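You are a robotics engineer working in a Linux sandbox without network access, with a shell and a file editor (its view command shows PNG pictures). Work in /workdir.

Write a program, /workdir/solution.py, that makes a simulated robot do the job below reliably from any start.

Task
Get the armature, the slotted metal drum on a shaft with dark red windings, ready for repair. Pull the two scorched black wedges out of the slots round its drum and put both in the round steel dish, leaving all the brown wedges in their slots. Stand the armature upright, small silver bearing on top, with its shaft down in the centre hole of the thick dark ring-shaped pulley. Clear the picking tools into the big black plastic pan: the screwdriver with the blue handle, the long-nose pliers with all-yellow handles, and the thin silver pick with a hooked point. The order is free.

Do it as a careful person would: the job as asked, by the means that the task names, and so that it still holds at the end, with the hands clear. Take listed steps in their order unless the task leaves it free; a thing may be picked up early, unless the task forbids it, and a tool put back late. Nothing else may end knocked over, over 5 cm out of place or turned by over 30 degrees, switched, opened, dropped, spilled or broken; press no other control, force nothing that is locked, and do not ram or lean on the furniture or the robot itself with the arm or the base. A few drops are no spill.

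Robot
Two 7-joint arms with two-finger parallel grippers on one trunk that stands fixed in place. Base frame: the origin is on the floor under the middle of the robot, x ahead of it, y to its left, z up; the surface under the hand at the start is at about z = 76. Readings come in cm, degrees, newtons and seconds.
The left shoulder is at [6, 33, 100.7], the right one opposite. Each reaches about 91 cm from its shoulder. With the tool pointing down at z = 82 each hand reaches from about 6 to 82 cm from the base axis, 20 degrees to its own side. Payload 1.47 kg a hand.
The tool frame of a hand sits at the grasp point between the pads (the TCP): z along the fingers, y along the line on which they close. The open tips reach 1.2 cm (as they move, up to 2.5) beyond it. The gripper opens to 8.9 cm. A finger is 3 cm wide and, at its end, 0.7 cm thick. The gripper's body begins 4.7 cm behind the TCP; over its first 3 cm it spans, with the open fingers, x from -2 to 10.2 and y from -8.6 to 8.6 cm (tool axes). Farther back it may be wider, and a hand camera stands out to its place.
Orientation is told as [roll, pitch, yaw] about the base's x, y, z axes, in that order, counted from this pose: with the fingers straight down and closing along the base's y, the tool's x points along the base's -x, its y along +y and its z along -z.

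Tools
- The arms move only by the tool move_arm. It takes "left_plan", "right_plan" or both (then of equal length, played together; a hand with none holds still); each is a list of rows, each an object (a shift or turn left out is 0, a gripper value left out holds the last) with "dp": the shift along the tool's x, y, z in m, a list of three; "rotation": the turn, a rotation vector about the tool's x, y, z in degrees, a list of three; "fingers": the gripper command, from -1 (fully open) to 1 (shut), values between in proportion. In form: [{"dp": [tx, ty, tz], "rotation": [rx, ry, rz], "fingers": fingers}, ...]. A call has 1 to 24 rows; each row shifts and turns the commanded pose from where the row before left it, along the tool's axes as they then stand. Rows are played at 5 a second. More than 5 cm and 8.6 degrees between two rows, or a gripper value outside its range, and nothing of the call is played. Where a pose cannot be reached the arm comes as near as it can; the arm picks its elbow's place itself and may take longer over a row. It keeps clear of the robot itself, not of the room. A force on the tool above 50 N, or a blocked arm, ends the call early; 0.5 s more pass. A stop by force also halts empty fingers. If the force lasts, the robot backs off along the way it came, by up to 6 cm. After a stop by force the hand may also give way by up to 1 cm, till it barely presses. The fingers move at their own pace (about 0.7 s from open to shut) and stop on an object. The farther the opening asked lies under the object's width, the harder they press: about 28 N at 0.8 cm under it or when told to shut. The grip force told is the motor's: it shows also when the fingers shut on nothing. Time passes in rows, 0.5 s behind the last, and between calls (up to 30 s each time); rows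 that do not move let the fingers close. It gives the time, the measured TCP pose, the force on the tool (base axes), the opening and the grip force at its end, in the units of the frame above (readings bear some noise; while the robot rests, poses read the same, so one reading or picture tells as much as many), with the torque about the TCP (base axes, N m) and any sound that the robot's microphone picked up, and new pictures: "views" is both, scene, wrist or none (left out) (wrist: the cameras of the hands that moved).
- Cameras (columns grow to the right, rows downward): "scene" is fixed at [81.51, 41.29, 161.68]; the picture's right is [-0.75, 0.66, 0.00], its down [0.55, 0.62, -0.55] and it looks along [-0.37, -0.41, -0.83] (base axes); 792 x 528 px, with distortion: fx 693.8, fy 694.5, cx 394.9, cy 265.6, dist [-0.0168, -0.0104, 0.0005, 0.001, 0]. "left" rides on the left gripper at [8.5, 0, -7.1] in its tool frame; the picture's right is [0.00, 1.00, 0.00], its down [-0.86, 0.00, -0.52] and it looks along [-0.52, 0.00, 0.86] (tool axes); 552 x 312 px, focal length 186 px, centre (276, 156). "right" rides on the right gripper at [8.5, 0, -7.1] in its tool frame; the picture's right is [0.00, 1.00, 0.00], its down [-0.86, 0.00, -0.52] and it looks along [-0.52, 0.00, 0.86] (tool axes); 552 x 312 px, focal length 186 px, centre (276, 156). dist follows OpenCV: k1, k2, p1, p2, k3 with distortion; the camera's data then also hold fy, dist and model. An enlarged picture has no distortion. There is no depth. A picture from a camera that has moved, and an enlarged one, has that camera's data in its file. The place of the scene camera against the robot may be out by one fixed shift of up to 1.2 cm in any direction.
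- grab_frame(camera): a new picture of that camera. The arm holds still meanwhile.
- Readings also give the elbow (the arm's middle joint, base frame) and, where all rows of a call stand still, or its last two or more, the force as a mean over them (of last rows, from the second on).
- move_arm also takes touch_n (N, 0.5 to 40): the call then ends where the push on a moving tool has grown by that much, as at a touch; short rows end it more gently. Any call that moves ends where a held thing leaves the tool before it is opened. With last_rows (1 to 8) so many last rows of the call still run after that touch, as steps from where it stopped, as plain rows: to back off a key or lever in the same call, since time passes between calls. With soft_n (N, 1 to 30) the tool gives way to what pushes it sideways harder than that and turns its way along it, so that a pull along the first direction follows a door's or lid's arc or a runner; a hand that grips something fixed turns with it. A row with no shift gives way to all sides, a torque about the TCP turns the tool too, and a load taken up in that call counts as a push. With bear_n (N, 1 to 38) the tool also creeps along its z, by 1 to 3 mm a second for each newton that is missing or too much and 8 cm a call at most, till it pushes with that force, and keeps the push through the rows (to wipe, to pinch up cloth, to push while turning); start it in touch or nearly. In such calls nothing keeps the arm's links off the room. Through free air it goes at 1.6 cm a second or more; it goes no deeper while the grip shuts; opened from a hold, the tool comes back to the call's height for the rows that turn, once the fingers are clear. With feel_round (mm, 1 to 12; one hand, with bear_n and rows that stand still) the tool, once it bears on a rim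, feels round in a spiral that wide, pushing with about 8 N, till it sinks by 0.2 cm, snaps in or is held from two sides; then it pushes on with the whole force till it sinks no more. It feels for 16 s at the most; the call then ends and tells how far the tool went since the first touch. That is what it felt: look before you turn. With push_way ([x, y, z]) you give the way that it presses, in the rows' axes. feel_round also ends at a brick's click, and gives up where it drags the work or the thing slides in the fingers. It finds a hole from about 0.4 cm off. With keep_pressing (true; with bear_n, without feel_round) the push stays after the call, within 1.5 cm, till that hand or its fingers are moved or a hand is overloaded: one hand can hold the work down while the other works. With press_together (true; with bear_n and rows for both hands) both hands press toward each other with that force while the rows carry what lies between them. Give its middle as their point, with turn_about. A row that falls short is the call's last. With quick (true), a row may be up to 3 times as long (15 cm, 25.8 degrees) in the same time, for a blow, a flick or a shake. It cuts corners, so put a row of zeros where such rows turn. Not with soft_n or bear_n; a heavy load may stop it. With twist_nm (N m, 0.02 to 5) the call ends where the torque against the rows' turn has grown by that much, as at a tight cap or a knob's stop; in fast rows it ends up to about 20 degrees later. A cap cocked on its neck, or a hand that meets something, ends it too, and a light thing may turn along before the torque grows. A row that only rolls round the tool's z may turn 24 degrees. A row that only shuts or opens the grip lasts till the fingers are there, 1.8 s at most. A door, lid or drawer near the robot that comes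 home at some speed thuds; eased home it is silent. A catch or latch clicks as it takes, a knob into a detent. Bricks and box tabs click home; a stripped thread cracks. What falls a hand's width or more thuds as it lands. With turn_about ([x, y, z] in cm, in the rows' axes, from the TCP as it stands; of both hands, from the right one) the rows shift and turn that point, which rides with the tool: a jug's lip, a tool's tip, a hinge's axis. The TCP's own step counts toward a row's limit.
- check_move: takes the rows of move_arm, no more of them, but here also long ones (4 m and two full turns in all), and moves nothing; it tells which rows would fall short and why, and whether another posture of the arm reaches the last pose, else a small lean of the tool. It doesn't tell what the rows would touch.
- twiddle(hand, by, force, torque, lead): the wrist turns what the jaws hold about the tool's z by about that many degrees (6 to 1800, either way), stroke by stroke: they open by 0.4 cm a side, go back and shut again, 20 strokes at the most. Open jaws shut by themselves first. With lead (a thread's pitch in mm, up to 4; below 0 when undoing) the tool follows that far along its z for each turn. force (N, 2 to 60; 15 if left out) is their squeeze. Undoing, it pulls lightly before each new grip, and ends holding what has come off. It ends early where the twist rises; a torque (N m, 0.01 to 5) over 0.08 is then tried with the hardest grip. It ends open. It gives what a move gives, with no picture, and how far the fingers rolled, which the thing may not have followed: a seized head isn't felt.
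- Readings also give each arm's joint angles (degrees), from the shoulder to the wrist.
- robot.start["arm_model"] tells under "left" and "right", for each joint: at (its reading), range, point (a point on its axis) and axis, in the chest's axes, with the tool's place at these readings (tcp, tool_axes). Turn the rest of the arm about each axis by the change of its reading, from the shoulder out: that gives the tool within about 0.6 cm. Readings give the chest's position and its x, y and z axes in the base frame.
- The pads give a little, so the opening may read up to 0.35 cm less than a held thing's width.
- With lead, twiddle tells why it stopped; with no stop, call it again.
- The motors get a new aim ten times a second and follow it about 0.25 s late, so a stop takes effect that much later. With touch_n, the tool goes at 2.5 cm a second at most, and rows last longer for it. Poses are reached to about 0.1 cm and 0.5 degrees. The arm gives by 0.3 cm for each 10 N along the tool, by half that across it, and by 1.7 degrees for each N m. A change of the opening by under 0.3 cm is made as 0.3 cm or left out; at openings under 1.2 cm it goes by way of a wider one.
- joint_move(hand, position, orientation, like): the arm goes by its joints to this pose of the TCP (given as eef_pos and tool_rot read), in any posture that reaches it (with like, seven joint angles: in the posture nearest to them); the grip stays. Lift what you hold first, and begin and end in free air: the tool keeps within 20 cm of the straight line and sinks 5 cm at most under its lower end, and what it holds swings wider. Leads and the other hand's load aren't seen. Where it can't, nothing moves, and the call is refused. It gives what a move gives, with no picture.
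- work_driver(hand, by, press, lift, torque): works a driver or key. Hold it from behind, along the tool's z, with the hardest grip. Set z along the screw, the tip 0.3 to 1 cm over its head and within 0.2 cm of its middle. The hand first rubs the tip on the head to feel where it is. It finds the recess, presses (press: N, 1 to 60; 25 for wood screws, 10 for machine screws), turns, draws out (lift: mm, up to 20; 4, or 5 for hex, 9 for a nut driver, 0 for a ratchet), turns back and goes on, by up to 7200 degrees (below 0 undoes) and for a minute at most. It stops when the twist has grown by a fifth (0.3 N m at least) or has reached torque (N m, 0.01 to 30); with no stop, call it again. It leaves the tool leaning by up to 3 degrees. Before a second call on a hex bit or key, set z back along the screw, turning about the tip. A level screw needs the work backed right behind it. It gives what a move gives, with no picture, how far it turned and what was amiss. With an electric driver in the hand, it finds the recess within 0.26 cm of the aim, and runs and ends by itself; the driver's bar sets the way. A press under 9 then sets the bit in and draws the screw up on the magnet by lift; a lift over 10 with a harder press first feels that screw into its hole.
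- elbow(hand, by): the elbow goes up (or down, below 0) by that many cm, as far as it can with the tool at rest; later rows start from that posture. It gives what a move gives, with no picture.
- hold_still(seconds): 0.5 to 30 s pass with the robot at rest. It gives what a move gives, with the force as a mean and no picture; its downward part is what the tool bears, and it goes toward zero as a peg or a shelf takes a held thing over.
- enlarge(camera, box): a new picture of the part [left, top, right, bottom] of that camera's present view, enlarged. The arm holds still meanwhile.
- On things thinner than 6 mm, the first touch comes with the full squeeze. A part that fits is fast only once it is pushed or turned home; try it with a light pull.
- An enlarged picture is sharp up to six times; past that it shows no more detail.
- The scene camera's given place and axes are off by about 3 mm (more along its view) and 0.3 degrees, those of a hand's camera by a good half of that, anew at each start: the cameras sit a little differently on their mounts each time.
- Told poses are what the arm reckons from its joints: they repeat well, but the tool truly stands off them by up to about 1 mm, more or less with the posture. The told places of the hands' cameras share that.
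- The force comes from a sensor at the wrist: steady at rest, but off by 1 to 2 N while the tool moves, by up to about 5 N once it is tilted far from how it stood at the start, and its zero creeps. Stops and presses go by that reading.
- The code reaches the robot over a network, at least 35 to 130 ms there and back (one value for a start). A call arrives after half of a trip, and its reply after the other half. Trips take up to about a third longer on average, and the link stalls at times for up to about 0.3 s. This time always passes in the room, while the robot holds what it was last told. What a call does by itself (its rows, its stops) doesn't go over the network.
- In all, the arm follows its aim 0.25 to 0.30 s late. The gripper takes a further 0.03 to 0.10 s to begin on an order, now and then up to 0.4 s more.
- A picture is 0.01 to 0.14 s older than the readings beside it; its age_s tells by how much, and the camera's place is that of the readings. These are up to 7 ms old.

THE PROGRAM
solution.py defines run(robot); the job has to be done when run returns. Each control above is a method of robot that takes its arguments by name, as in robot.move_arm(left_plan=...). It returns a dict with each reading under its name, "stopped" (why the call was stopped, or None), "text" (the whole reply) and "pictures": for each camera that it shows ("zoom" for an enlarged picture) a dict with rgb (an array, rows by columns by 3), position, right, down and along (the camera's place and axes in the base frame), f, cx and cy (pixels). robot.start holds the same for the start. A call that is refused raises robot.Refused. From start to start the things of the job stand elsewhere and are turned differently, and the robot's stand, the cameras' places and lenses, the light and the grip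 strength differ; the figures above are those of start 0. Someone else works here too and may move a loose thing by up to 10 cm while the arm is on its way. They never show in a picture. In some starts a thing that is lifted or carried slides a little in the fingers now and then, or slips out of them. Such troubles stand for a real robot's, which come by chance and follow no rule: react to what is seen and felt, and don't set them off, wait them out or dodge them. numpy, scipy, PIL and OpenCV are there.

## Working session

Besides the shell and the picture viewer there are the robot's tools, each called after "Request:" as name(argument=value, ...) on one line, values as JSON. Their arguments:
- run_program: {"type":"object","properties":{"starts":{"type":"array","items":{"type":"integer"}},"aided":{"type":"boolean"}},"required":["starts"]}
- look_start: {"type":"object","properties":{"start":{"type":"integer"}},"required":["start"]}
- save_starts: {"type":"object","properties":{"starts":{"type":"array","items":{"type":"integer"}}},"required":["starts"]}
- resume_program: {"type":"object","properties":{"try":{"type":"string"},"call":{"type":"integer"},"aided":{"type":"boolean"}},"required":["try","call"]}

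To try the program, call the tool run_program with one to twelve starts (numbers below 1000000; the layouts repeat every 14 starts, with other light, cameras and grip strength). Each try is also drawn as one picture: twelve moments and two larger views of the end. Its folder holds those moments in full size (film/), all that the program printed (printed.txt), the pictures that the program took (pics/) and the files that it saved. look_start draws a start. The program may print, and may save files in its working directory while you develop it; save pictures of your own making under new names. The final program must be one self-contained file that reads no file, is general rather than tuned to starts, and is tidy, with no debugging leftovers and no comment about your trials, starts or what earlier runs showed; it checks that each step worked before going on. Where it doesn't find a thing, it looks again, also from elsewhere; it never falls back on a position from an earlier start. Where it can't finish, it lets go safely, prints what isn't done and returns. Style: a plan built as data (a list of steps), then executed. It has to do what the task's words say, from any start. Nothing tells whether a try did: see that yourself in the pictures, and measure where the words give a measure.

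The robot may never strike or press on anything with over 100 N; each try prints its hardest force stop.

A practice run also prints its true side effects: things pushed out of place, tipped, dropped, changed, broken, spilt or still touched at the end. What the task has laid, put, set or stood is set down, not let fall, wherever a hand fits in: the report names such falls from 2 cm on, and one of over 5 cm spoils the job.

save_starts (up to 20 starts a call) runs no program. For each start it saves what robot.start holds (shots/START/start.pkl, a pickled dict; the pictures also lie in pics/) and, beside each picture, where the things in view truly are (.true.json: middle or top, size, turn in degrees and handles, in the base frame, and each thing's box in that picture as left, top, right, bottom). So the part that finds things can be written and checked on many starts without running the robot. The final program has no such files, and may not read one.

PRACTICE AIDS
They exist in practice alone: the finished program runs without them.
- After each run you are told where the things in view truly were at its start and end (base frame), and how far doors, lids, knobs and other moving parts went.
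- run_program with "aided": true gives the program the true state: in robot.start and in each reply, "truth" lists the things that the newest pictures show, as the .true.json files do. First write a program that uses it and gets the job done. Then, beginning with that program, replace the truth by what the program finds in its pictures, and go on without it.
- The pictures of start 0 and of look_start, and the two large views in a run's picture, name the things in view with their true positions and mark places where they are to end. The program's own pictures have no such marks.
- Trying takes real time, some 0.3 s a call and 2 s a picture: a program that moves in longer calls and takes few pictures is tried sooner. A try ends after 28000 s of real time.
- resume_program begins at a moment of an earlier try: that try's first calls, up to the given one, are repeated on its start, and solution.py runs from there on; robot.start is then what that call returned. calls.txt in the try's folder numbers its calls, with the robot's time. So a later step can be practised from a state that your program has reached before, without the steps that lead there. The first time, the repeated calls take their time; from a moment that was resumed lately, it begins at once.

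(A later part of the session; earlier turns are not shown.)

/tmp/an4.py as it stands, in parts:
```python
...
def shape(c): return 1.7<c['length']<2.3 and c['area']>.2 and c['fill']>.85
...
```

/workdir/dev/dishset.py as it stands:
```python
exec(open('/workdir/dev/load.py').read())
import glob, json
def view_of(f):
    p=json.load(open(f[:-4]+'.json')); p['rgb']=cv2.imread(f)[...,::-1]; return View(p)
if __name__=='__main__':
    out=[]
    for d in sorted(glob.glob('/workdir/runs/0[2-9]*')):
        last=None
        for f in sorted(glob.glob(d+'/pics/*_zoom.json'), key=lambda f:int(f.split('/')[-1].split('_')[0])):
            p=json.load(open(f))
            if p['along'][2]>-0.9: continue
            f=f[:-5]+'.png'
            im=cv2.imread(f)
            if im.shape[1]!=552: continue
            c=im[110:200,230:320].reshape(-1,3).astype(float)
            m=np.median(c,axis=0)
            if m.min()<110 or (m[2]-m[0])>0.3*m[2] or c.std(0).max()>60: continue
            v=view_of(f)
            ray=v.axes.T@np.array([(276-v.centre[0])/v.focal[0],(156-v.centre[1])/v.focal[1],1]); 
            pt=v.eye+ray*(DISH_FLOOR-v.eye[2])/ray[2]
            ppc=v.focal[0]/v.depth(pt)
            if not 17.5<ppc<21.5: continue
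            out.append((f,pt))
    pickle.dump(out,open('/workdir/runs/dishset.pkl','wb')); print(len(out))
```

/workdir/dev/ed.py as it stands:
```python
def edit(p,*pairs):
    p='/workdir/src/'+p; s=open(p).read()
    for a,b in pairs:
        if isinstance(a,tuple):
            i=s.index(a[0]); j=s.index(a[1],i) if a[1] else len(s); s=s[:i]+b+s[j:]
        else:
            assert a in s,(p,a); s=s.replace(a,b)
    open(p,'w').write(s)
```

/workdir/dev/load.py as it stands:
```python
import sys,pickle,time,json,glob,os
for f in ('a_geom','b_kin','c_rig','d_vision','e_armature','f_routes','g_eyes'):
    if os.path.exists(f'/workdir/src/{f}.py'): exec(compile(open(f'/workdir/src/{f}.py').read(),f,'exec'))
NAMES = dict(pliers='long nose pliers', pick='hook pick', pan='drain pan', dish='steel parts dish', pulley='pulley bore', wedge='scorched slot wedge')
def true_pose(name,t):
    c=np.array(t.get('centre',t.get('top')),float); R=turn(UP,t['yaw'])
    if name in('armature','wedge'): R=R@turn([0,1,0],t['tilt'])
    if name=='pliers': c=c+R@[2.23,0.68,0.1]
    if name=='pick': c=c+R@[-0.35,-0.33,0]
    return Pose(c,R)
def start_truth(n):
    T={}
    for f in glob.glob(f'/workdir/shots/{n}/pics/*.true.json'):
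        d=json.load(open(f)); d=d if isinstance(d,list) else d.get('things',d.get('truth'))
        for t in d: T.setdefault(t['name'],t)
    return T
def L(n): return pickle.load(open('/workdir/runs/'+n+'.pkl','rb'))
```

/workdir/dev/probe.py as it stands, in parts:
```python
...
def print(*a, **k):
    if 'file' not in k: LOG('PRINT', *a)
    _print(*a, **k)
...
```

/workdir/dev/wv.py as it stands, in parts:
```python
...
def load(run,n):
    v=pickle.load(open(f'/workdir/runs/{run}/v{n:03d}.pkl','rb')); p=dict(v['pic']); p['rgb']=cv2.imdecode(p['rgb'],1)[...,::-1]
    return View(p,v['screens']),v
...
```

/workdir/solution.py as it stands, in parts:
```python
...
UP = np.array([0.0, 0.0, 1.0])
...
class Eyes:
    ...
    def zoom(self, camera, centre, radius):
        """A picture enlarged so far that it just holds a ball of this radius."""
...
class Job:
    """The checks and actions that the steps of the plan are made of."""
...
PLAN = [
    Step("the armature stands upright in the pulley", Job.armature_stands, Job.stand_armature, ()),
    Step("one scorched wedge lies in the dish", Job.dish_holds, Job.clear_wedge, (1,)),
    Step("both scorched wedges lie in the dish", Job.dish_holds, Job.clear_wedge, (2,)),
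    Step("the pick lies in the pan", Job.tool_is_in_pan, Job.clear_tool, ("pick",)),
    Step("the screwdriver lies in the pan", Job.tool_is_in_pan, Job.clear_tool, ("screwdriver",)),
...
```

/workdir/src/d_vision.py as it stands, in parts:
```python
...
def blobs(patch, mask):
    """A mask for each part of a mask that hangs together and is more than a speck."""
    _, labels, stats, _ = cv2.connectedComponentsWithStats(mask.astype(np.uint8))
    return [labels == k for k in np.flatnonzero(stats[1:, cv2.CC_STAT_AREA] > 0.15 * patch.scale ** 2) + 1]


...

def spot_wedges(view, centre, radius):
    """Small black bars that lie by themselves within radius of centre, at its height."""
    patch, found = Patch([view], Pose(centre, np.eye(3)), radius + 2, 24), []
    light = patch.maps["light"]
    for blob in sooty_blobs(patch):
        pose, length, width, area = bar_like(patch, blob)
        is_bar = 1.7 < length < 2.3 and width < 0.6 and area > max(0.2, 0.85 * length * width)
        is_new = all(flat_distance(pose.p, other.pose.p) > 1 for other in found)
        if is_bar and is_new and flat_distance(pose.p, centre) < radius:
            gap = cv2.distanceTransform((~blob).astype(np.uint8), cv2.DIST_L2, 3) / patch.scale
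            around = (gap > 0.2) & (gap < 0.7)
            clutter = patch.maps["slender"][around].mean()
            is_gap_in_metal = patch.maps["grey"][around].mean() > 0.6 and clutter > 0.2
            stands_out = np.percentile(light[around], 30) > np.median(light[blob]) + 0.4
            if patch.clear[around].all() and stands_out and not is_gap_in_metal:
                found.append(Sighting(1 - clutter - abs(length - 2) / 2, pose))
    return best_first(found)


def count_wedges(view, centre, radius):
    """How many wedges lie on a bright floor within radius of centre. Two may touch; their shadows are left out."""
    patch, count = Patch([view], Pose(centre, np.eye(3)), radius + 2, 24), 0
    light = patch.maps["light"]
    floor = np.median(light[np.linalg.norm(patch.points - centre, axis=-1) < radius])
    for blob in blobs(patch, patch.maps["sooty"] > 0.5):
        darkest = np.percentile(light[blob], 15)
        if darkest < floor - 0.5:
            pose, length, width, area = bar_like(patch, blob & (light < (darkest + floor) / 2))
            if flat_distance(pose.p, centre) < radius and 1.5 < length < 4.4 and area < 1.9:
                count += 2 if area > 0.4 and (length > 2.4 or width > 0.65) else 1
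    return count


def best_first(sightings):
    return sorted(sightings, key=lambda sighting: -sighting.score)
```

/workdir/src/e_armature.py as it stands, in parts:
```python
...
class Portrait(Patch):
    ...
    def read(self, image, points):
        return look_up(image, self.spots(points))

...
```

View /tmp/a.png

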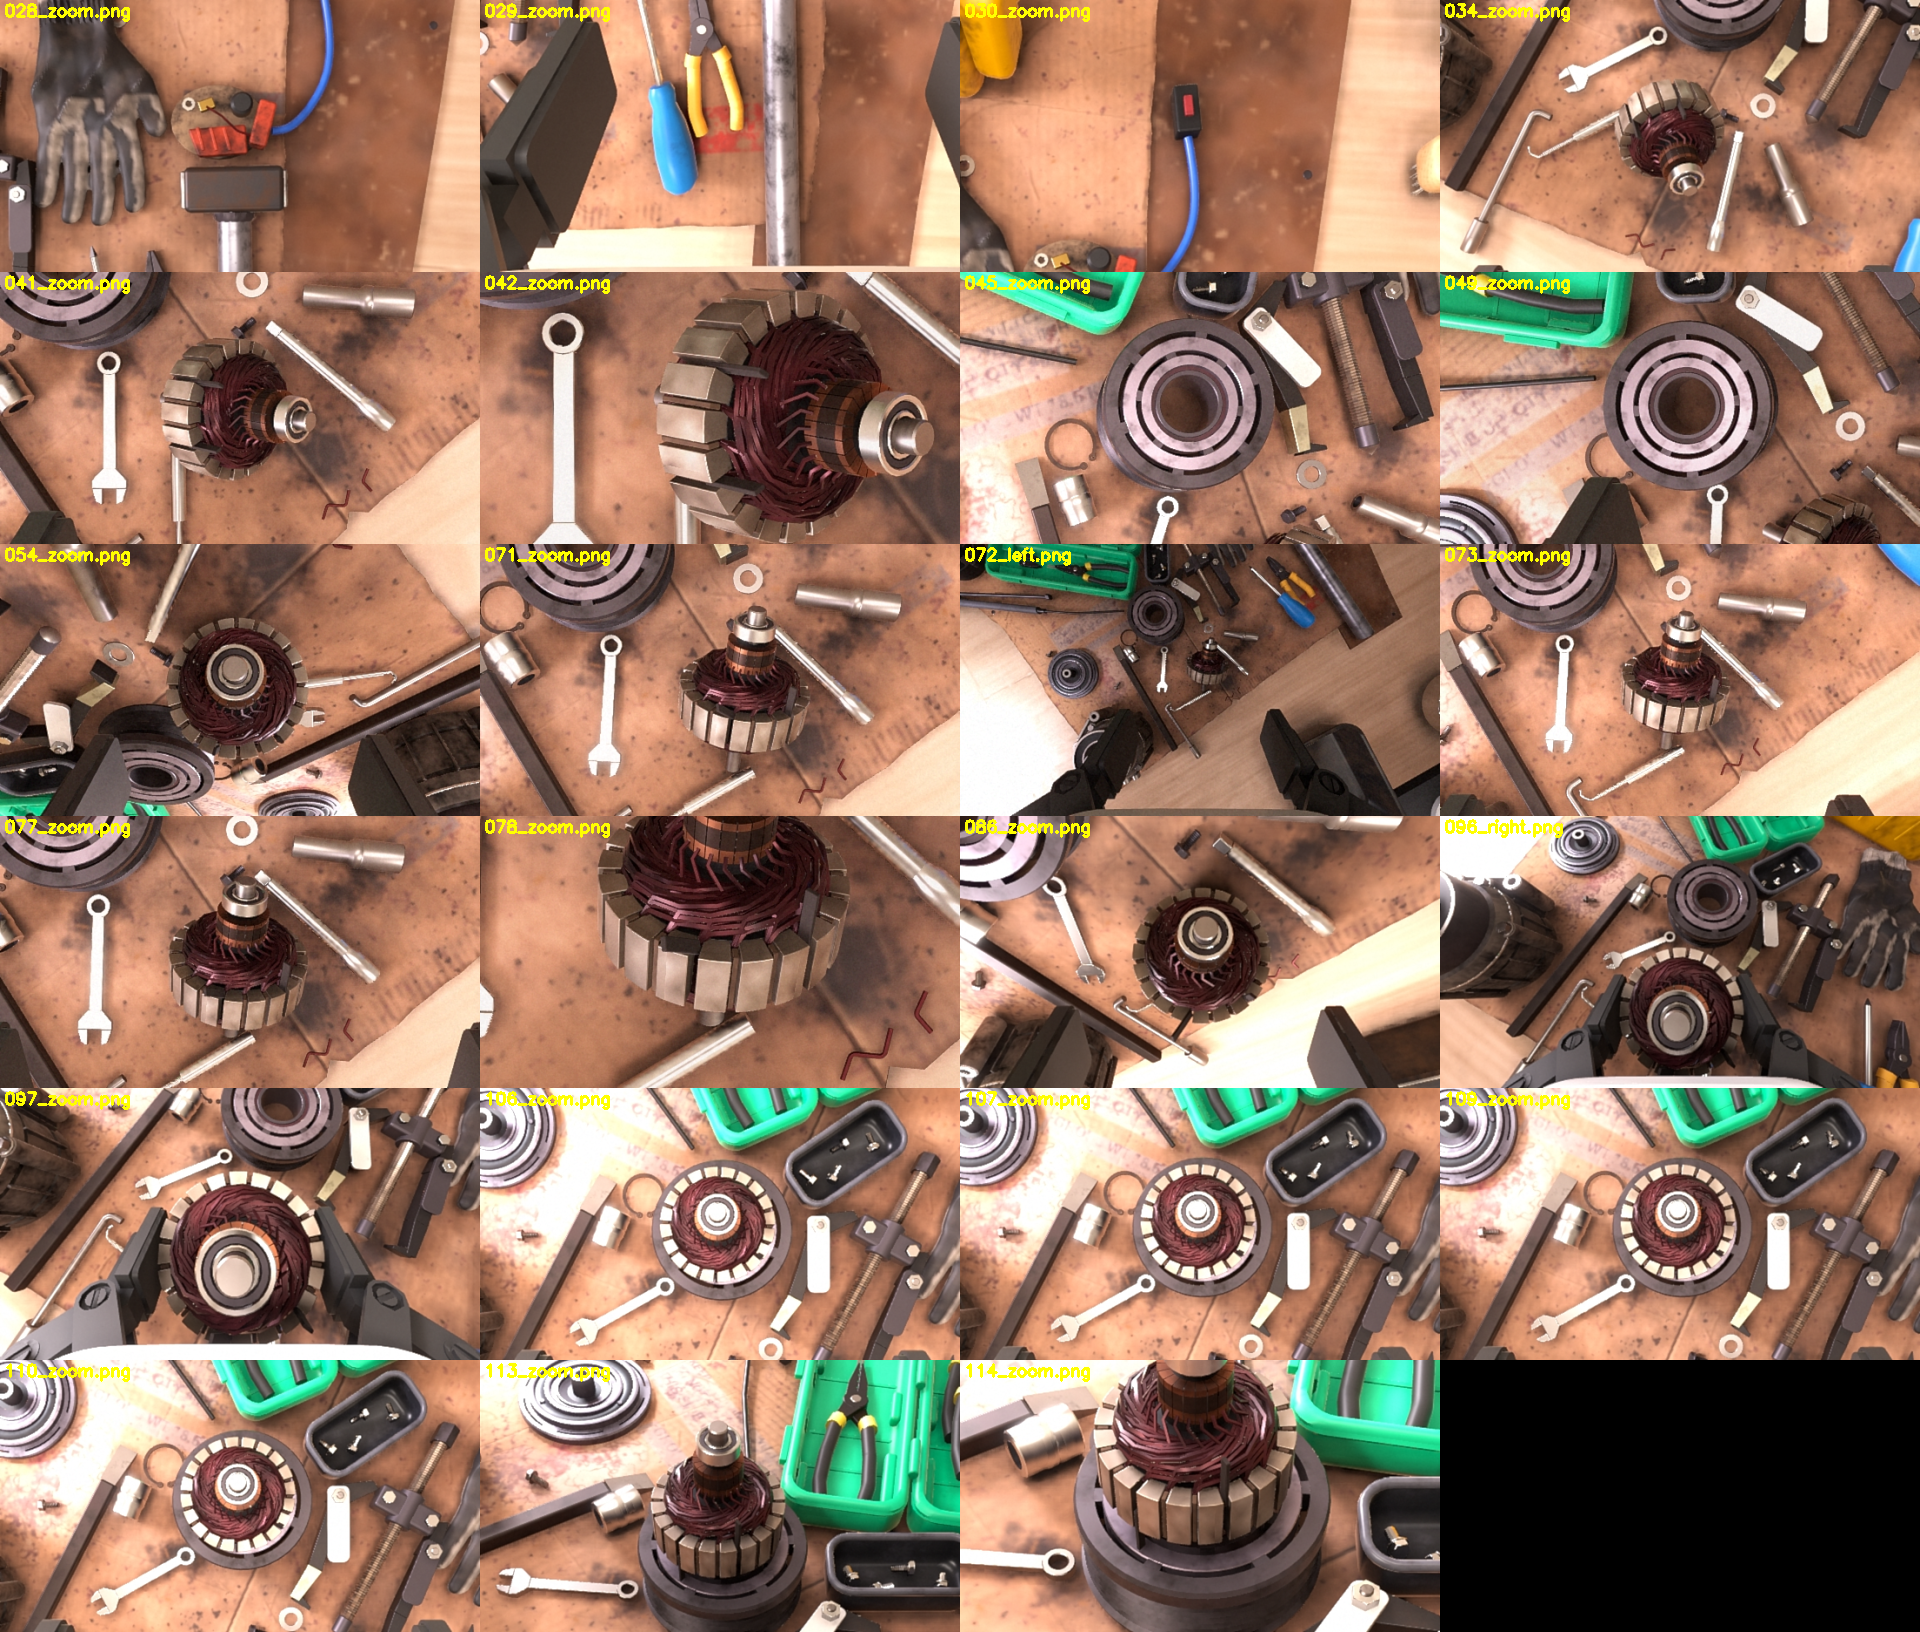

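```bash
cd /workdir; cat dev/probe.py; cat dev/drop_arm.py; sed -n 1,60p src/e_armature.py
```

```text
# ===== DEV PROBE (not part of the final program)
import pickle, time as _time, sys as _sys
NAMES = dict(pliers='long nose pliers', pick='hook pick', pan='drain pan', dish='steel parts dish', pulley='pulley bore', wedge='scorched slot wedge')
def LOG(*a): print(*[np.round(x, 2).tolist() if isinstance(x, (float, np.floating, np.ndarray)) else x for x in a], file=open('log.txt', 'a'))
def true_pose(name, t):
    c = np.array(t.get('centre', t.get('top')), float); R = turn(UP, t['yaw'])
    if name in ('armature', 'wedge'): R = R @ turn([0, 1, 0], t['tilt'])
    if name == 'pliers': c = c + R @ [2.23, 0.68, 0.1]
    if name == 'pick': c = c + R @ [-0.35, -0.33, 0]
    return Pose(c, R)
class DEV: n = 0; truth = {}; wedges = []; last = None; rig = None; ctx = ''
_call = Rig.call
def call(self, control, **a):
    DEV.rig = self
    try: r = _call(self, control, **a)
    except Setback as e: LOG('  REFUSED', str(e)[:150]); raise
    if r.get('stopped') and 'as much as was asked' not in r['stopped']: LOG('  STOP', r['stopped'][:90])
    if control in ('grab_frame', 'enlarge'):
        DEV.last = r
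        tr = r.get('truth', [])
        for t in tr:
            if 'yaw' in t and t['name'] not in ('slot wedge', 'scorched slot wedge', 'wire scrap', 'screw'):
                o = DEV.truth.get(t['name']); c = t.get('centre', t.get('top'))
                if o and np.linalg.norm(np.subtract(o.get('centre', o.get('top')), c)) > 0.6: LOG('   ~', t['name'], o.get('centre', o.get('top')), o['yaw'], '->', c, t['yaw'], t.get('tilt'))
                DEV.truth[t['name']] = t
        DEV.wedges = [t for t in tr if t['name'] == 'scorched slot wedge']
    return r
Rig.call = call
_vinit = View.__init__
def vinit(self, picture, screens=()):
    _vinit(self, picture, screens)
    if len(screens):
        DEV.n += 1; self.id = DEV.n
        f = _sys._getframe(2); names = []
        while f and len(names) < 5: names.append(f.f_code.co_name + ':' + str(f.f_locals.get('name', '')) ); f = f.f_back
        pic = dict(picture); pic['rgb'] = cv2.imencode('.png', picture['rgb'][..., ::-1])[1]
        pickle.dump(dict(pic=pic, screens=screens, truth=dict(DEV.truth), seen=[t['name'] for t in DEV.last.get('truth', [])], wedges=DEV.wedges, ctx=names, poses={h: tuple(DEV.rig.pose(h)) for h in SIDE}, open={h: DEV.rig.opening(h) for h in SIDE}), open('v%03d.pkl' % DEV.n, 'wb'))
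View.__init__ = vinit
def err(name, pose):
    t = DEV.truth.get(NAMES.get(name, name))
    if name == 'wedge': t = min(DEV.wedges, key=lambda t: flat_distance(t['centre'], pose.p), default=None)
    if not t: return ['at', pose.p]
    tp = true_pose(name, t)
    b = DEV.truth.get('armature bearing')
    if name == 'armature' and b and abs(np.linalg.norm(np.subtract(b['centre'], tp.p)) - 4.35) < .4: tp = Pose(tp.p, frame(np.subtract(b['centre'], tp.p), [1, .1, 0]))
    if name == 'armature': return ['err', pose.p - tp.p, round(float(np.degrees(np.arccos(min(1, pose.R[:, 2] @ tp.R[:, 2])))), 1)]
    return ['err', (pose.p - tp.p)[:2], round(float(wrap(azimuth_of(pose.R[:, 0]) - t['yaw'] if name != 'wedge' else azimuth_of(pose.R[:, 0]) - azimuth_of(tp.R[:, 2]), SHAPES[name].period or 1e-3)))]
def logged(fn, fmt):
    def g(*a, **k):
        r = fn(*a, **k); x = fmt(r, *a, **k)
        if x: LOG(*x)
        return r
    return g
measure_flat = logged(measure_flat, lambda r, name, v, g: _sys._getframe(2).f_code.co_name != '<genexpr>' and ['  v%d' % DEV.n, name, float(r.score), *err(name, r.pose), ' '.join('%.2f' % c for c in DEV.cov) if SHAPES[name].tells else ''])
pose_armature = logged(pose_armature, lambda r, *a: ['  v%d' % DEV.n, 'armature', float(r.score), *err('armature', r.pose)])
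measure_armature = logged(measure_armature, lambda r, *a: _sys._getframe(2).f_code.co_name == 'armature_at' and ['  v%d' % DEV.n, 'armature_at', float(r.score), *err('armature', r.pose)])
def _ws(r, view, arm):
    d, sg = r; R = frame(arm.R[:, 2], view.eye - arm.p); t = DEV.truth.get('armature')
    tw = [round(azimuth_of((np.array(w['centre']) - t['centre']) @ R)) for w in DEV.wedges if t and np.linalg.norm(np.array(w['centre']) - t['centre']) < 4.5]
    return ['  signs', ' '.join('%d:%.2f' % (azimuth_of(x @ R), y) for x, y in zip(d, sg)), 'true', tw]
_cov = tell_margins
def tell_margins(*a):
    DEV.cov = _cov(*a); return DEV.cov
spot_wedges = logged(spot_wedges, lambda r, v, c, *a: ['  v%d' % DEV.n, 'wedges', *[(round(float(x.score), 2), x.pose.p[:2].round(1).tolist()) for x in r], 'true', [w['centre'] for w in DEV.wedges]])
wedge_signs = logged(wedge_signs, _ws)
Job.begin = logged(Job.begin, lambda r, self, topic, routes: ['ROUTE', topic, r.hand, tuple(r.detail), 't', round(self.rig.now['time_s'])])
Job.feel = logged(Job.feel, lambda r, self, hand, *a: r > 0.15 and ['  feel', hand, r, 'z', self.rig.pose(hand).p[2]])
Job.clasp = logged(Job.clasp, lambda r, self, hand, *a: ['  clasp', hand, r, 'N', self.rig.now[hand + '_finger_force']])
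Job.lower = logged(Job.lower, lambda r, self, depth, *a: ['  lower', self.load.name, 'high by', r])
Rig.rest = logged(Rig.rest, lambda r, *a: ['  rest', r])
Eyes.survey = logged(Eyes.survey, lambda r, self, k: ['SURVEY', k])
_print = print
def print(*a, **k):
    if 'file' not in k: LOG('PRINT', *a)
    _print(*a, **k)
best_flat = logged(best_flat, lambda r, name, v, *a: ['  v%d' % DEV.n, name, float(r.score), *err(name, r.pose)])
Eyes.triangulate = logged(Eyes.triangulate, lambda r, self, name, *a: ['TRI', name, float(r.score), *(err(name, r.pose) if r.pose else [])])
Eyes.find = logged(Eyes.find, lambda r, self, name: ['FOUND', name, *err(name, r), 't', round(self.rig.now['time_s'])])
count_wedges = logged(count_wedges, lambda r, *a: ['  v%d' % DEV.n, 'wedges', 'count', r, 'true', [w['centre'] for w in DEV.wedges]])

# ===== DEV: let the armature fall on purpose, to exercise the recovery
BUDGET = dict(armature=4)
_carry = Job.carry
def carry(self, poses, step=2.5):
    if not hasattr(self, 'rng'): self.rng = np.random.default_rng(int(abs(self.rig.robot.start['pictures']['scene']['position'][0]) * 1000))
    name, hand = self.load.name, self.load.hand
    pieces = subdivide(self.rig.pose(hand), poses, step, 8.0)
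    second = len(poses) == 2
    if BUDGET[name] > 0 and len(pieces) > 3 and self.tried[-1][0] == 'armature' and (second or self.rng.random() < 0.4):
        BUDGET[name] -= 1; k = self.rng.integers(1 if second else max(1, len(pieces) - 8), len(pieces))
        if not self.rig.slide(hand, pieces[:k], step=step + .1, swing=8.1):
            LOG('DROP', name, k, 'of', len(pieces), 'at', self.rig.pose(hand).p)
            self.rig.set_opening(hand, FULL_OPENING); self.rig.rest(hand)
        self.check_hold('left the tool')
    _carry(self, poses, step)
Job.carry = carry
PLAN[1:] = []; TRIES = 14; PASSES = 1


# --------------------------------------------------------------------------- the armature in pictures

DRUM_RADIUS, DRUM_TOP = 3.8, 0.95
ARMATURE = {    # a stack of cylinders: from and to along the axis, counted from the middle toward the bearing; radius
    "long shaft": (-5.5, -2.2, 0.5),
    "lower windings": (-2.1, -1.2, 3.05),
    "drum": (-1.2, DRUM_TOP, DRUM_RADIUS),
    "upper windings": (DRUM_TOP, 1.8, 3.05),
    "commutator": (1.8, 3.7, 1.33),
    "bearing": (4.0, 4.7, 1.1),
    "short shaft": (3.7, 5.5, 0.5),
}
WINDING_RINGS = ((2.1, 1.8), (2.8, 1.8), (3.05, 1.35), (3.05, -1.7), (2.4, -2.1))     # radius, place on the axis
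METAL_RINGS = ((3.8, 0.5), (3.8, -0.7), (3.55, 0.95), (3.55, -1.2), (1.1, 4.4))
SEATED = SHAPES["pulley"].height + 2.2      # height of the armature's middle when it stands in the pulley
LYING = TABLE + 4.2
RESTING_TILTS = (53, 90, 117)               # on an edge of the drum and an end of the shaft, or on the drum alone


def stands(armature):
    return armature.R[2, 2] > np.cos(np.radians(14))


def is_at_seat_height(armature):
    return stands(armature) and -1.5 < armature.p[2] - SEATED < 2.2


def on_cylinder(radius, s, angles):
    radius, s, angles = np.broadcast_arrays(radius, s, angles)
    return np.stack([radius * np.cos(angles), radius * np.sin(angles), s], axis=-1).reshape(-1, 3)


def unhidden(points, eye):
    """Which points, given in the armature's axes like the eye, are not behind a part of it."""
    low, high, radius = np.array(list(ARMATURE.values())).T
    ray = eye - points
    ends = (np.array([low + 0.03, high - 0.03])[:, None] - points[:, 2:]) / np.where(ray[:, 2:], ray[:, 2:], 1e-9)
    enter, leave = np.maximum(ends.min(axis=0), 0), np.minimum(ends.max(axis=0), 1)
    nearest = -np.sum(points[:, :2] * ray[:, :2], axis=1) / np.sum(ray[:, :2] ** 2, axis=1)
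    t = np.clip(nearest[:, None], enter, leave)
    off_axis = np.linalg.norm(points[:, None, :2] + t[..., None] * ray[:, None, :2], axis=2)
    return ~((enter < leave) & (off_axis < radius - 0.03)).any(axis=1)


def armature_marks(pose, eye):
    """Offsets from the middle of what the eye sees: edge points and their ways, windings, and bare metal."""
    R = frame(pose.R[:, 2], eye - pose.p + 1e-6)
    eye = (eye - pose.p) @ R
    edges, ways = [], []
    for name, (low, high, radius) in ARMATURE.items():
        if "windings" in name:
            continue
        angles = np.linspace(0, 2 * np.pi, int(10 + 14 * radius), endpoint=False)
        for s in (low, high) if name in ("drum", "bearing") else (max(low, high, key=abs),):
            edges.append(on_cylinder(radius, s, angles))
            ways.append(on_cylinder(1, 0, angles + np.pi / 2))
        if eye[0] > 1.2 * radius:
            flanks = np.arccos(radius / eye[0]) * np.array([-1, 1])
```

```bash
cd /workdir; cat > dev/x_slip.py <<'EOF'

# ===== DEV: stop at the first slip and show the state
_check = Job.check_hold
def check_hold(self, stopped):
    try: _check(self, stopped)
    except Setback:
        open('slip.txt', 'a').write(self.rig.now['text'] + '\n')
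        for k in range(2):
            for cam in ('left', 'right'):
                r = self.rig.robot.grab_frame(camera=cam)
                open('slip.txt', 'a').write(str([(t['name'], t.get('centre'), t.get('yaw'), t.get('tilt')) for t in r.get('truth', []) if 'wedge' in t['name'] and 'sco' in t['name'] or 'armat' in t['name']]) + '\n')
            self.eyes.zoom('scene', self.eyes.known['armature'].p + 4 * UP, 10)
            r = self.rig.robot.hold_still(seconds=1.5); open('slip.txt', 'a').write(r['text'][:900] + '\n')
        raise SystemExit
Job.check_hold = check_hold
PLAN[1:] = []
_run = run
def run(robot):
    try: _run(robot)
    except SystemExit: pass
EOF
cat src/[a-z]_*.py dev/x_slip.py > solution.py
```

```text
(no output)
```

Request:
run_program(starts=[225], aided=true)

```text
start 225: the program ran to its end; ended at 108 s after 65 calls; force stops 0; side effects: none; picture: runs/049_start225/film.png
truly, at the start (base frame, cm): scorched slot wedge middle [64.1, 0.1, 83.7], turned -132.0 degrees; steel parts dish middle [31.1, -40.3, 78.1], turned -18.0 degrees; scorched slot wedge middle [61.6, 2.0, 83.3], turned -132.0 degrees; armature middle [62.7, 0.2, 80.2], turned -132.0 degrees; pulley bore top [75.2, 3.1, 76.8], turned -90.0 degrees; screwdriver middle [67.0, -20.1, 77.8], turned 17.0 degrees; drain pan middle [30.7, -9.6, 78.9], turned -2.0 degrees; long nose pliers middle [69.5, -24.1, 77.0], turned 14.0 degrees; hook pick middle [59.7, 6.9, 76.9], turned -32.0 degrees; compressor shaft middle [57.6, 20.4, 87.8], turned to -0.0 degrees (shut 0.0, open 360.0); socket wrench middle [53.4, 10.0, 76.8], turned 4.0 degrees; compressor middle [58.0, 21.1, 82.0], turned -90.0 degrees; armature bearing middle [60.4, -2.4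, 82.9], turned to -0.0 degrees (shut 0.0, open 360.0); slot wedge middle [65.4, 0.2, 82.4], turned -132.0 degrees; cold chisel middle [62.9, 13.3, 77.0], turned 1.0 degrees; long nose pliers handle middle [68.2, -22.8, 77.0], turned to 0.0 degrees (shut 0.0, open 32.0)
truly, at the end (base frame, cm): scorched slot wedge middle [71.9, 1.9, 83.7], turned 34.0 degrees; steel parts dish middle [31.1, -40.3, 78.1], turned -18.0 degrees; scorched slot wedge middle [74.0, -0.4, 83.7], turned 34.0 degrees; armature middle [75.2, 2.8, 82.3], turned 34.0 degrees; pulley bore top [75.2, 3.1, 76.8], turned -90.0 degrees; screwdriver middle [67.0, -20.1, 77.8], turned 17.0 degrees; drain pan middle [30.7, -9.6, 78.9], turned -2.0 degrees; long nose pliers middle [69.5, -24.1, 77.0], turned 14.0 degrees; hook pick middle [59.7, 6.9, 76.9], turned -32.0 degrees
truly, parts that move: compressor shaft turns from 0 (shut) to 360 (open) degrees: -0 at the start, -0 to -0 on the way, -0 at the end; armature bearing turns from 0 (shut) to 360 (open) degrees: -0 at the start, -0 to 0.6 on the way, 0.6 at the end; long nose pliers handle turns from 0 (shut) to 32 (open) degrees: 0 at the start, 0 to 0 on the way, 0 at the end; puller tip slides from -50 (shut) to 20 (open) mm: -0 at the start, -0 to -0 on the way, -0 at the end; puller right jaw turns from -8 (shut) to 30 (open) degrees: -0 at the start, -0 to -0 on the way, -0 at the end; pulley bearing turns from 0 (shut) to 360 (open) degrees: -0 at the start, -0 to -0 on the way, -0 at the end
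The job is done.
```

```bash
cd /workdir; cat > dev/x_state.py <<'EOF'

# ===== DEV: show the state
def run(robot):
    print(robot.start['text'][:1500])
    for cam in ('left', 'right', 'scene'):
        r = robot.grab_frame(camera=cam)
        print([(t['name'], t.get('centre'), t.get('yaw'), t.get('tilt')) for t in r.get('truth', []) if 'wedge' in t['name'] and 'sco' in t['name'] or 'armat' in t['name']])
    r = robot.hold_still(seconds=1.5); print(r['text'][:700])
    robot.grab_frame(camera='left')
EOF
cat src/[a-z]_*.py dev/x_state.py > solution.py
```

```text
(no output)
```

Request:
resume_program(try="048_start225", call=51, aided=true)

```text
start 225: the program ran to its end; ended at 88 s after 5 calls; force stops 0; side effects: wedge is still touched; picture: runs/050_start225/film.png
truly, at the start (base frame, cm): scorched slot wedge middle [64.1, 0.1, 83.7], turned -132.0 degrees; steel parts dish middle [31.1, -40.3, 78.1], turned -18.0 degrees; scorched slot wedge middle [61.6, 2.0, 83.3], turned -132.0 degrees; armature middle [62.7, 0.2, 80.2], turned -132.0 degrees; pulley bore top [75.2, 3.1, 76.8], turned -90.0 degrees; screwdriver middle [67.0, -20.1, 77.8], turned 17.0 degrees; drain pan middle [30.7, -9.6, 78.9], turned -2.0 degrees; long nose pliers middle [69.5, -24.1, 77.0], turned 14.0 degrees; hook pick middle [59.7, 6.9, 76.9], turned -32.0 degrees; compressor shaft middle [57.6, 20.4, 87.8], turned to -0.0 degrees (shut 0.0, open 360.0); socket wrench middle [53.4, 10.0, 76.8], turned 4.0 degrees; compressor middle [58.0, 21.1, 82.0], turned -90.0 degrees; armature bearing middle [60.4, -2.4, 82.9], turned to -0.0 degrees (shut 0.0, open 360.0); slot wedge middle [65.4, 0.2, 82.4], turned -132.0 degrees; cold chisel middle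 [62.9, 13.3, 77.0], turned 1.0 degrees; long nose pliers handle middle [68.2, -22.8, 77.0], turned to 0.0 degrees (shut 0.0, open 32.0)
truly, at the end (base frame, cm): steel parts dish middle [31.1, -40.3, 78.1], turned -18.0 degrees; armature middle [62.2, -0.3, 80.2], turned -23.0 degrees; pulley bore top [75.2, 3.1, 76.8], turned -90.0 degrees; screwdriver middle [67.0, -20.1, 77.8], turned 17.0 degrees; drain pan middle [30.7, -9.6, 78.9], turned -2.0 degrees; long nose pliers middle [69.5, -24.1, 77.0], turned 14.0 degrees; hook pick middle [58.0, 5.7, 76.9], turned -90.0 degrees; armature bearing middle [65.2, -2.1, 82.9], turned to -84.1 degrees (shut 0.0, open 360.0); slot wedge middle [62.3, 2.7, 82.0], turned -23.0 degrees; slot wedge middle [63.1, 2.9, 81.2], turned -23.0 degrees; screw middle [66.6, -2.9, 76.8], turned -80.0 degrees; extension bar middle [61.4, -5.6, 77.0], turned -164.0 degrees; thrust washer middle [68.8, -4.8, 76.6], turned -90.0 degrees; 8 mm spanner middle [66.1, 7.4, 76.7], turned 147.0 degrees; deep socket middle [64.2, -9.5, 77.4], turned -129.0 degrees; pulley middle [75.2, 3.1, 78.3], turned -90.0 degrees
truly, parts that move: compressor shaft turns from 0 (shut) to 360 (open) degrees: -0 at the start, -0 to -0 on the way, -0 at the end; armature bearing turns from 0 (shut) to 360 (open) degrees: -0 at the start, -84.1 to -0 on the way, -84.1 at the end; long nose pliers handle turns from 0 (shut) to 32 (open) degrees: 0 at the start, 0 to 0 on the way, 0 at the end; puller tip slides from -50 (shut) to 20 (open) mm: -0 at the start, -0 to -0 on the way, -0 at the end; puller right jaw turns from -8 (shut) to 30 (open) degrees: -0 at the start, -0 to -0 on the way, -0 at the end; pulley bearing turns from 0 (shut) to 360 (open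) degrees: -0 at the start, -0 to -0 on the way, -0 at the end
time_s: 85.2
left_eef_pos: [64.09, 0.1, 85.88]
left_tool_rot: [1.3, -4.2, -167.8]
left_ft_force: [0.0, 0.2, 0.3]
left_moment: [-0.02, 0.0, 0.0]
left_grip_width: 0.0
left_finger_force: 22.5
left_joint angles: [24.1, 48.8, 7.1, 62.9, -1.7, 70.9, 41.8]
left_elbow: [29.0, 21.99, 116.1]
right_eef_pos: [21.96, -62.03, 107.04]
right_tool_rot: [-0.1, -0.3, 120.1]
right_ft_force: [0.0, -0.3, -0.3]
right_moment: [0.03, 0.0, 0.0]
right_grip_width: 8.89
right_finger_force: 0.2
right_joint angles: [-15.9, -35.8, -32.8, 125.9, -18.3, 85.9, 17.9]
right_elbow: [-7.8, -32.0, 127.0]
left joints allow a turn about the tool's z of: [230.0, -150.0]
chest position: [0.03, 0.01, 100.71]
chest axes: [[1.0, 0.0, -0.0002], [0.0, 1.0, 0.0], [0.0002, 0.0, 1.0]]
heard: pop, pop
stopped in row 24 (left hand): the held thing left the tool; the commanded pose is now the measured one
[('scorched slot wedge', [62.1, 1.1, 83.7], -13.0, 53), ('scorched slot wedge', [60.9, -1.8, 83.3], -3.0, 53), ('armature', [62.3, -0.1, 80.2], -26.0, 53), ('armature bearing', [65.4, -1.9, 82.9], None, None)]
[('scorched slot wedge', [62.1, 1.0, 83.7], -13.0, 53), ('scorched slot wedge', [60.9, -1.8, 83.2], -3.0, 53), ('armature', [62.3, -0.1, 80.2], -26.0, 53), ('armature bearing', [65.4, -1.9, 82.9], None, None)]
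[('armature', [62.3, -0.2, 80.2], -25.0, 53), ('armature bearing', [65.3, -2.0, 82.9], None, None)]
time_s: 87.5
left_eef_pos: [64.12, 0.09, 85.98]
left_tool_rot: [1.3, -4.3, -167.8]
left_ft_force: [0.3, 0.0, 0.2]
left_mean force: [0.26, 0.09, 0.06]
left_moment: [-0.02, 0.05, 0.02]
left_grip_width: 0.0
left_finger_force: 22.8
left_joint angles: [24.1, 48.9, 7.1, 62.5, -1.7, 71.2, 41.8]
left_elbow: [29.01, 21.99, 116.0]
right_eef_pos: [21.95, -62.03, 107.05]
right_tool_rot: [-0.1, -0.3, 120.1]
right_ft_force: [-0.3, 0.0, -0.4]
right_mean force: [-0.14, -0.06, -0.32]
right_moment: [0.01, -0.04, 0.0]
right_grip_width: 8.89
right_finger_force: 0.1
right_joint angles: [-15.9, -35.8, -32.8, 125.9, -18.3, 85.9, 17.9]
right_elbow: [-7.8, -32.0, 127.0]
chest position: [0.01, 0.01, 100.71]
chest axe
```

```bash
cd /workdir; ls runs/050_start225/pics runs/050_start225/film; python3 - <<'EOF'
import cv2,glob,numpy as np
fs=sorted(glob.glob('/workdir/runs/050_start225/pics/*left.png'))
a=cv2.resize(cv2.imread(fs[-1]),None,fx=2,fy=2,interpolation=cv2.INTER_CUBIC)
s=cv2.imread(sorted(glob.glob('/workdir/runs/050_start225/pics/*scene.png'))[-1])
s=cv2.resize(s[230:430,200:420],(686,624),interpolation=cv2.INTER_CUBIC)
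cv2.imwrite('/tmp/a.png',np.hstack([a,s]))
EOF
```

```text
runs/050_start225/film:
00_0s.png
01_8s.png
02_21s.png
03_27s.png
04_34s.png
05_40s.png
06_53s.png
07_58s.png
08_69s.png
09_76s.png
10_85s.png
11_88s.png

runs/050_start225/pics:
065_left.json
065_left.png
066_right.json
066_right.png
067_scene.json
067_scene.png
069_left.json
069_left.png
```

View /tmp/a.png

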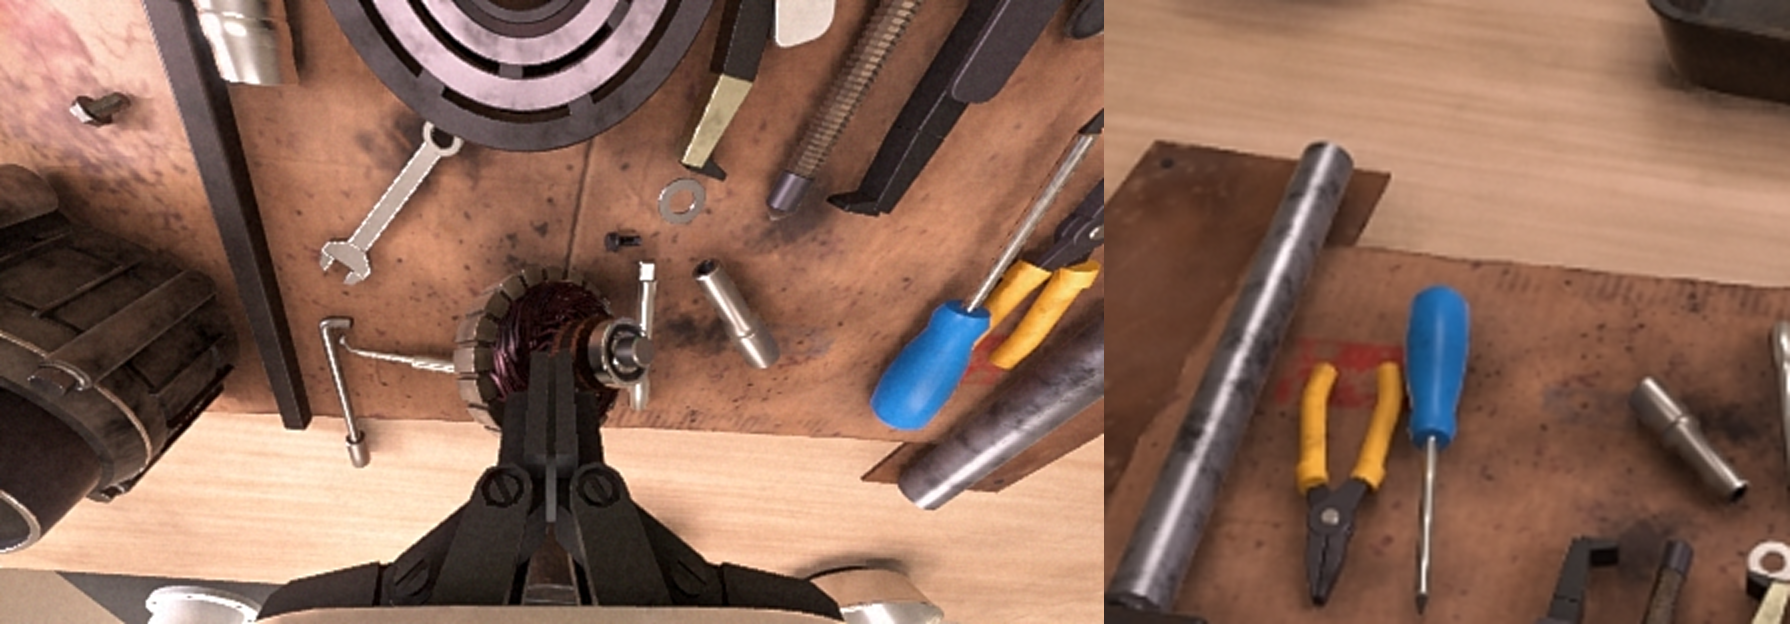

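```bash
cd /workdir; python3 - <<'EOF'
import glob,json,cv2,numpy as np
fs=sorted(glob.glob('runs/048_start223/pics/*.json'), key=lambda f:int(f.split('/')[-1].split('_')[0]))
out=[]
for f in fs:
    n=int(f.split('/')[-1].split('_')[0])
    if 325<n<702:
        p=json.load(open(f)); 
        if 'position' not in p: continue
        A=np.array([p['right'],p['down'],p['along']]); h,w=cv2.imread(f[:-5]+'.png').shape[:2]
        ray=A.T@np.array([(w/2-p['cx'])/p['f'],(h/2-p['cy'])/p['f'],1]); e=np.array(p['position']); pt=e+ray*(77-e[2])/ray[2]
        out.append('%d%s(%d,%d|%d)'%(n,f.split('_')[-1][0],pt[0],pt[1],e[2]))
print(' '.join(out))
EOF
```

```text
328z(27,27|109) 329l(26,31|109) 330z(27,27|109) 332z(19,22|109) 333z(33,28|109) 336z(59,11|110) 337l(47,13|110) 338z(63,-3|110) 340z(55,17|110) 341z(62,-6|110) 346z(20,-13|109) 347l(11,-10|109) 348z(20,0|109) 349z(20,4|109) 350z(20,8|109) 355z(70,-23|110) 356r(58,-24|110) 357z(82,-25|110) 359z(75,-6|110) 360z(65,-1|110) 365l(34,25|112) 368l(64,19|111) 371r(34,-25|111) 376r(64,-20|112) 382z(28,27|109) 383l(26,21|109) 384z(28,27|109) 385z(33,28|109) 386z(32,25|109) 387z(20,34|109) 388l(26,21|109) 389z(28,27|109) 390z(32,25|109) 391z(27,20|109) 395z(66,18|110) 396l(63,10|110) 397z(64,-4|110) 398z(54,15|110) 399z(67,18|110) 402s(34,0|159) 405l(44,37|111) 408l(58,6|112) 411l(30,7|112) 414r(43,-37|111) 419r(58,-6|111) 422r(30,-7|111) 428z(55,17|109) 429l(51,27|109) 430z(64,17|109) 431z(61,-2|109) 432z(64,29|109) 435z(45,-31|110) 436r(41,-23|110) 437z(53,-23|110) 438z(62,-24|110) 439z(50,-28|110) 442z(37,28|110) 443l(33,37|110) 444z(52,13|110) 446z(20,34|110) 447z(34,27|110) 453z(62,0|93) 454r(61,-1|93) 455z(63,-6|93) 456z(57,11|93) 457z(61,0|93) 462z(63,-4|110) 463r(59,-6|109) 464z(60,0|110) 466z(63,-5|110) 467z(69,-25|110)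 472z(55,17|109) 473l(44,19|109) 474z(67,25|109) 476z(63,33|109) 477z(51,14|109) 480z(45,-30|109) 481r(33,-31|109) 482z(42,-30|109) 483z(40,-31|109) 484z(38,-33|109) 487z(37,29|110) 488l(26,31|110) 489z(25,29|110) 490z(33,28|110) 491z(35,18|110) 492z(33,27|110) 499z(36,19|92) 500r(35,19|92) 501z(28,24|92) 502z(37,19|92) 503z(30,28|92) 508z(28,26|109) 509r(26,22|109) 510z(28,26|109) 511z(24,31|109) 512z(33,28|109) 518z(55,17|109) 519l(44,19|109) 520z(67,25|109) 521z(61,33|109) 522z(51,14|109) 525z(45,-30|110) 526r(33,-31|110) 527z(40,-31|110) 528z(45,-31|110) 529z(38,-32|110) 532z(37,29|110) 533l(26,31|110) 534z(25,29|110) 535z(33,28|110) 536z(34,41|110) 544l(34,25|112) 547l(64,19|112) 550r(34,-25|111) 555r(64,-19|111) 560z(28,27|110) 561l(26,21|110) 562z(28,27|110) 564z(33,28|110) 565z(27,20|110) 566z(33,29|110) 567l(26,21|110) 568z(28,27|110) 569z(50,22|110) 570z(33,30|110) 571z(20,34|110) 572l(26,21|110) 573z(28,27|110) 574z(33,28|110) 575z(19,15|110) 578s(34,0|159) 581l(44,38|112) 584l(58,5|112) 587l(30,8|112) 590r(44,-37|111) 595r(58,-6|111) 598r(30,-8|111) 603z(55,17|110) 604l(52,27|110) 605z(63,17|110) 607z(55,16|110) 608z(61,-2|110) 611z(37,28|110) 612l(33,37|110) 613z(20,30|110) 614z(34,27|110) 615z(39,35|110) 618z(46,-31|109) 619r(42,-23|109) 620z(53,-23|109) 621z(62,-24|109) 622z(51,-28|109) 628z(55,17|109) 629l(52,18|109) 630z(61,-1|109) 631z(64,25|109) 632z(58,21|109) 635z(37,28|110) 636l(33,29|110) 637z(20,33|110) 638z(20,37|110) 639z(51,17|110) 642z(45,-31|109) 643r(41,-31|109) 644z(48,-33|109) 645z(45,-31|109) 646z(38,-32|109) 653l(34,25|112) 656l(64,19|111) 660r(34,-25|112) 665r(64,-19|111) 688z(28,27|110) 693z(34,26|110) 694z(31,27|110) 695z(34,26|110) 699z(36,24|110) 700z(32,28|110)
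```

```bash
cd /workdir; cat > /tmp/pick.py <<'EOF'
import sys,glob,cv2,numpy as np
run=sys.argv[1]; tiles=[]
for n in sys.argv[2:]:
    f=glob.glob(f'/workdir/runs/{run}/pics/{int(n):03d}_*.png')[0]
    im=cv2.resize(cv2.imread(f),(480,272),interpolation=cv2.INTER_AREA)
    cv2.putText(im,f.split('/')[-1],(4,16),0,0.55,(0,255,255),2); tiles.append(im)
while len(tiles)%3: tiles.append(np.zeros_like(tiles[0]))
cv2.imwrite('/tmp/a.png',np.vstack([np.hstack(tiles[i:i+3]) for i in range(0,len(tiles),3)]))
EOF
python3 /tmp/pick.py 048_start223 328 431 453 457 499 503
```

```text
(no output)
```

View /tmp/a.png

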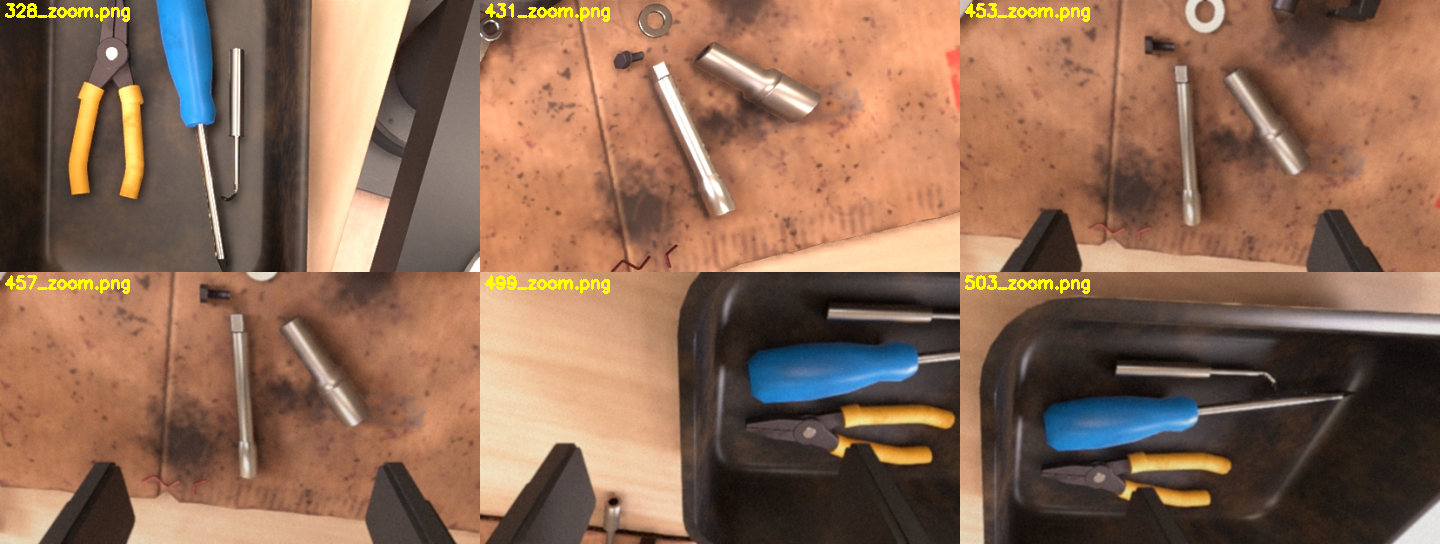

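```bash
cd /workdir; cat > /tmp/e.py <<'EOF'
exec(open('/workdir/dev/ed.py').read())
edit('d_vision.py',
('''def spot_wedges(view''','''def surroundings(patch, blob):
    """A mask of the band round a blob."""
    gap = cv2.distanceTransform((~blob).astype(np.uint8), cv2.DIST_L2, 3) / patch.scale
    return (gap > 0.2) & (gap < 0.7)


def spot_wedges(view'''),
('''            gap = cv2.distanceTransform((~blob).astype(np.uint8), cv2.DIST_L2, 3) / patch.scale
            around = (gap > 0.2) & (gap < 0.7)
''','''            around = surroundings(patch, blob)
'''),
('''    floor = np.median(light[np.linalg.norm(patch.points - centre, axis=-1) < radius])
    for blob in blobs(patch, patch.maps["sooty"] > 0.5):
        darkest = np.percentile(light[blob], 15)
        if darkest < floor - 0.5:
''','''    for blob in blobs(patch, patch.maps["sooty"] > 0.4):
        darkest, floor = np.percentile(light[blob], 15), np.median(light[surroundings(patch, blob)])
        if darkest < floor - 0.4:
'''))
EOF
cp src/d_vision.py /tmp/d_old.py; python3 /tmp/e.py; cat > /tmp/t.py <<'EOF'
__name__='x'
exec(open('/workdir/dev/dishset.py').read())
new=count_wedges
src=open('/tmp/d_old.py').read(); exec(src[src.index('def count_wedges'):src.index('def best_first')].replace('count_wedges','old'))
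S=pickle.load(open('/workdir/runs/dishset2.pkl','rb'))
from collections import Counter
C=Counter(); rng=np.random.default_rng(0)
for f,pt in S:
    v=view_of(f); a,b=old(v,pt,5.4),new(v,pt,5.4)
    v.rgb=np.clip(cv2.GaussianBlur(v.rgb,(0,0),0.9)*1.08+rng.normal(0,3,v.rgb.shape),0,255).astype(np.float32); c=new(v,pt,5.4)
    C[a,b,c]+=1
    if not a==b==c: print(f[14:],a,b,c)
print(C)
EOF
python3 /tmp/t.py
```

```text
048_start223/pics/203_zoom.png 1 2 2
048_start223/pics/205_zoom.png 1 2 1
048_start223/pics/307_zoom.png 1 2 2
048_start223/pics/309_zoom.png 1 2 2
048_start223/pics/311_zoom.png 1 2 2
048_start223/pics/319_zoom.png 1 2 2
048_start223/pics/321_zoom.png 1 2 2
048_start223/pics/323_zoom.png 1 2 2
048_start223/pics/325_zoom.png 1 2 2
048_start223/pics/704_zoom.png 1 2 2
048_start223/pics/706_zoom.png 1 2 2
048_start223/pics/708_zoom.png 1 2 2
Counter({(1, 1, 1): 110, (2, 2, 2): 109, (0, 0, 0): 71, (1, 2, 2): 11, (1, 2, 1): 1})
```

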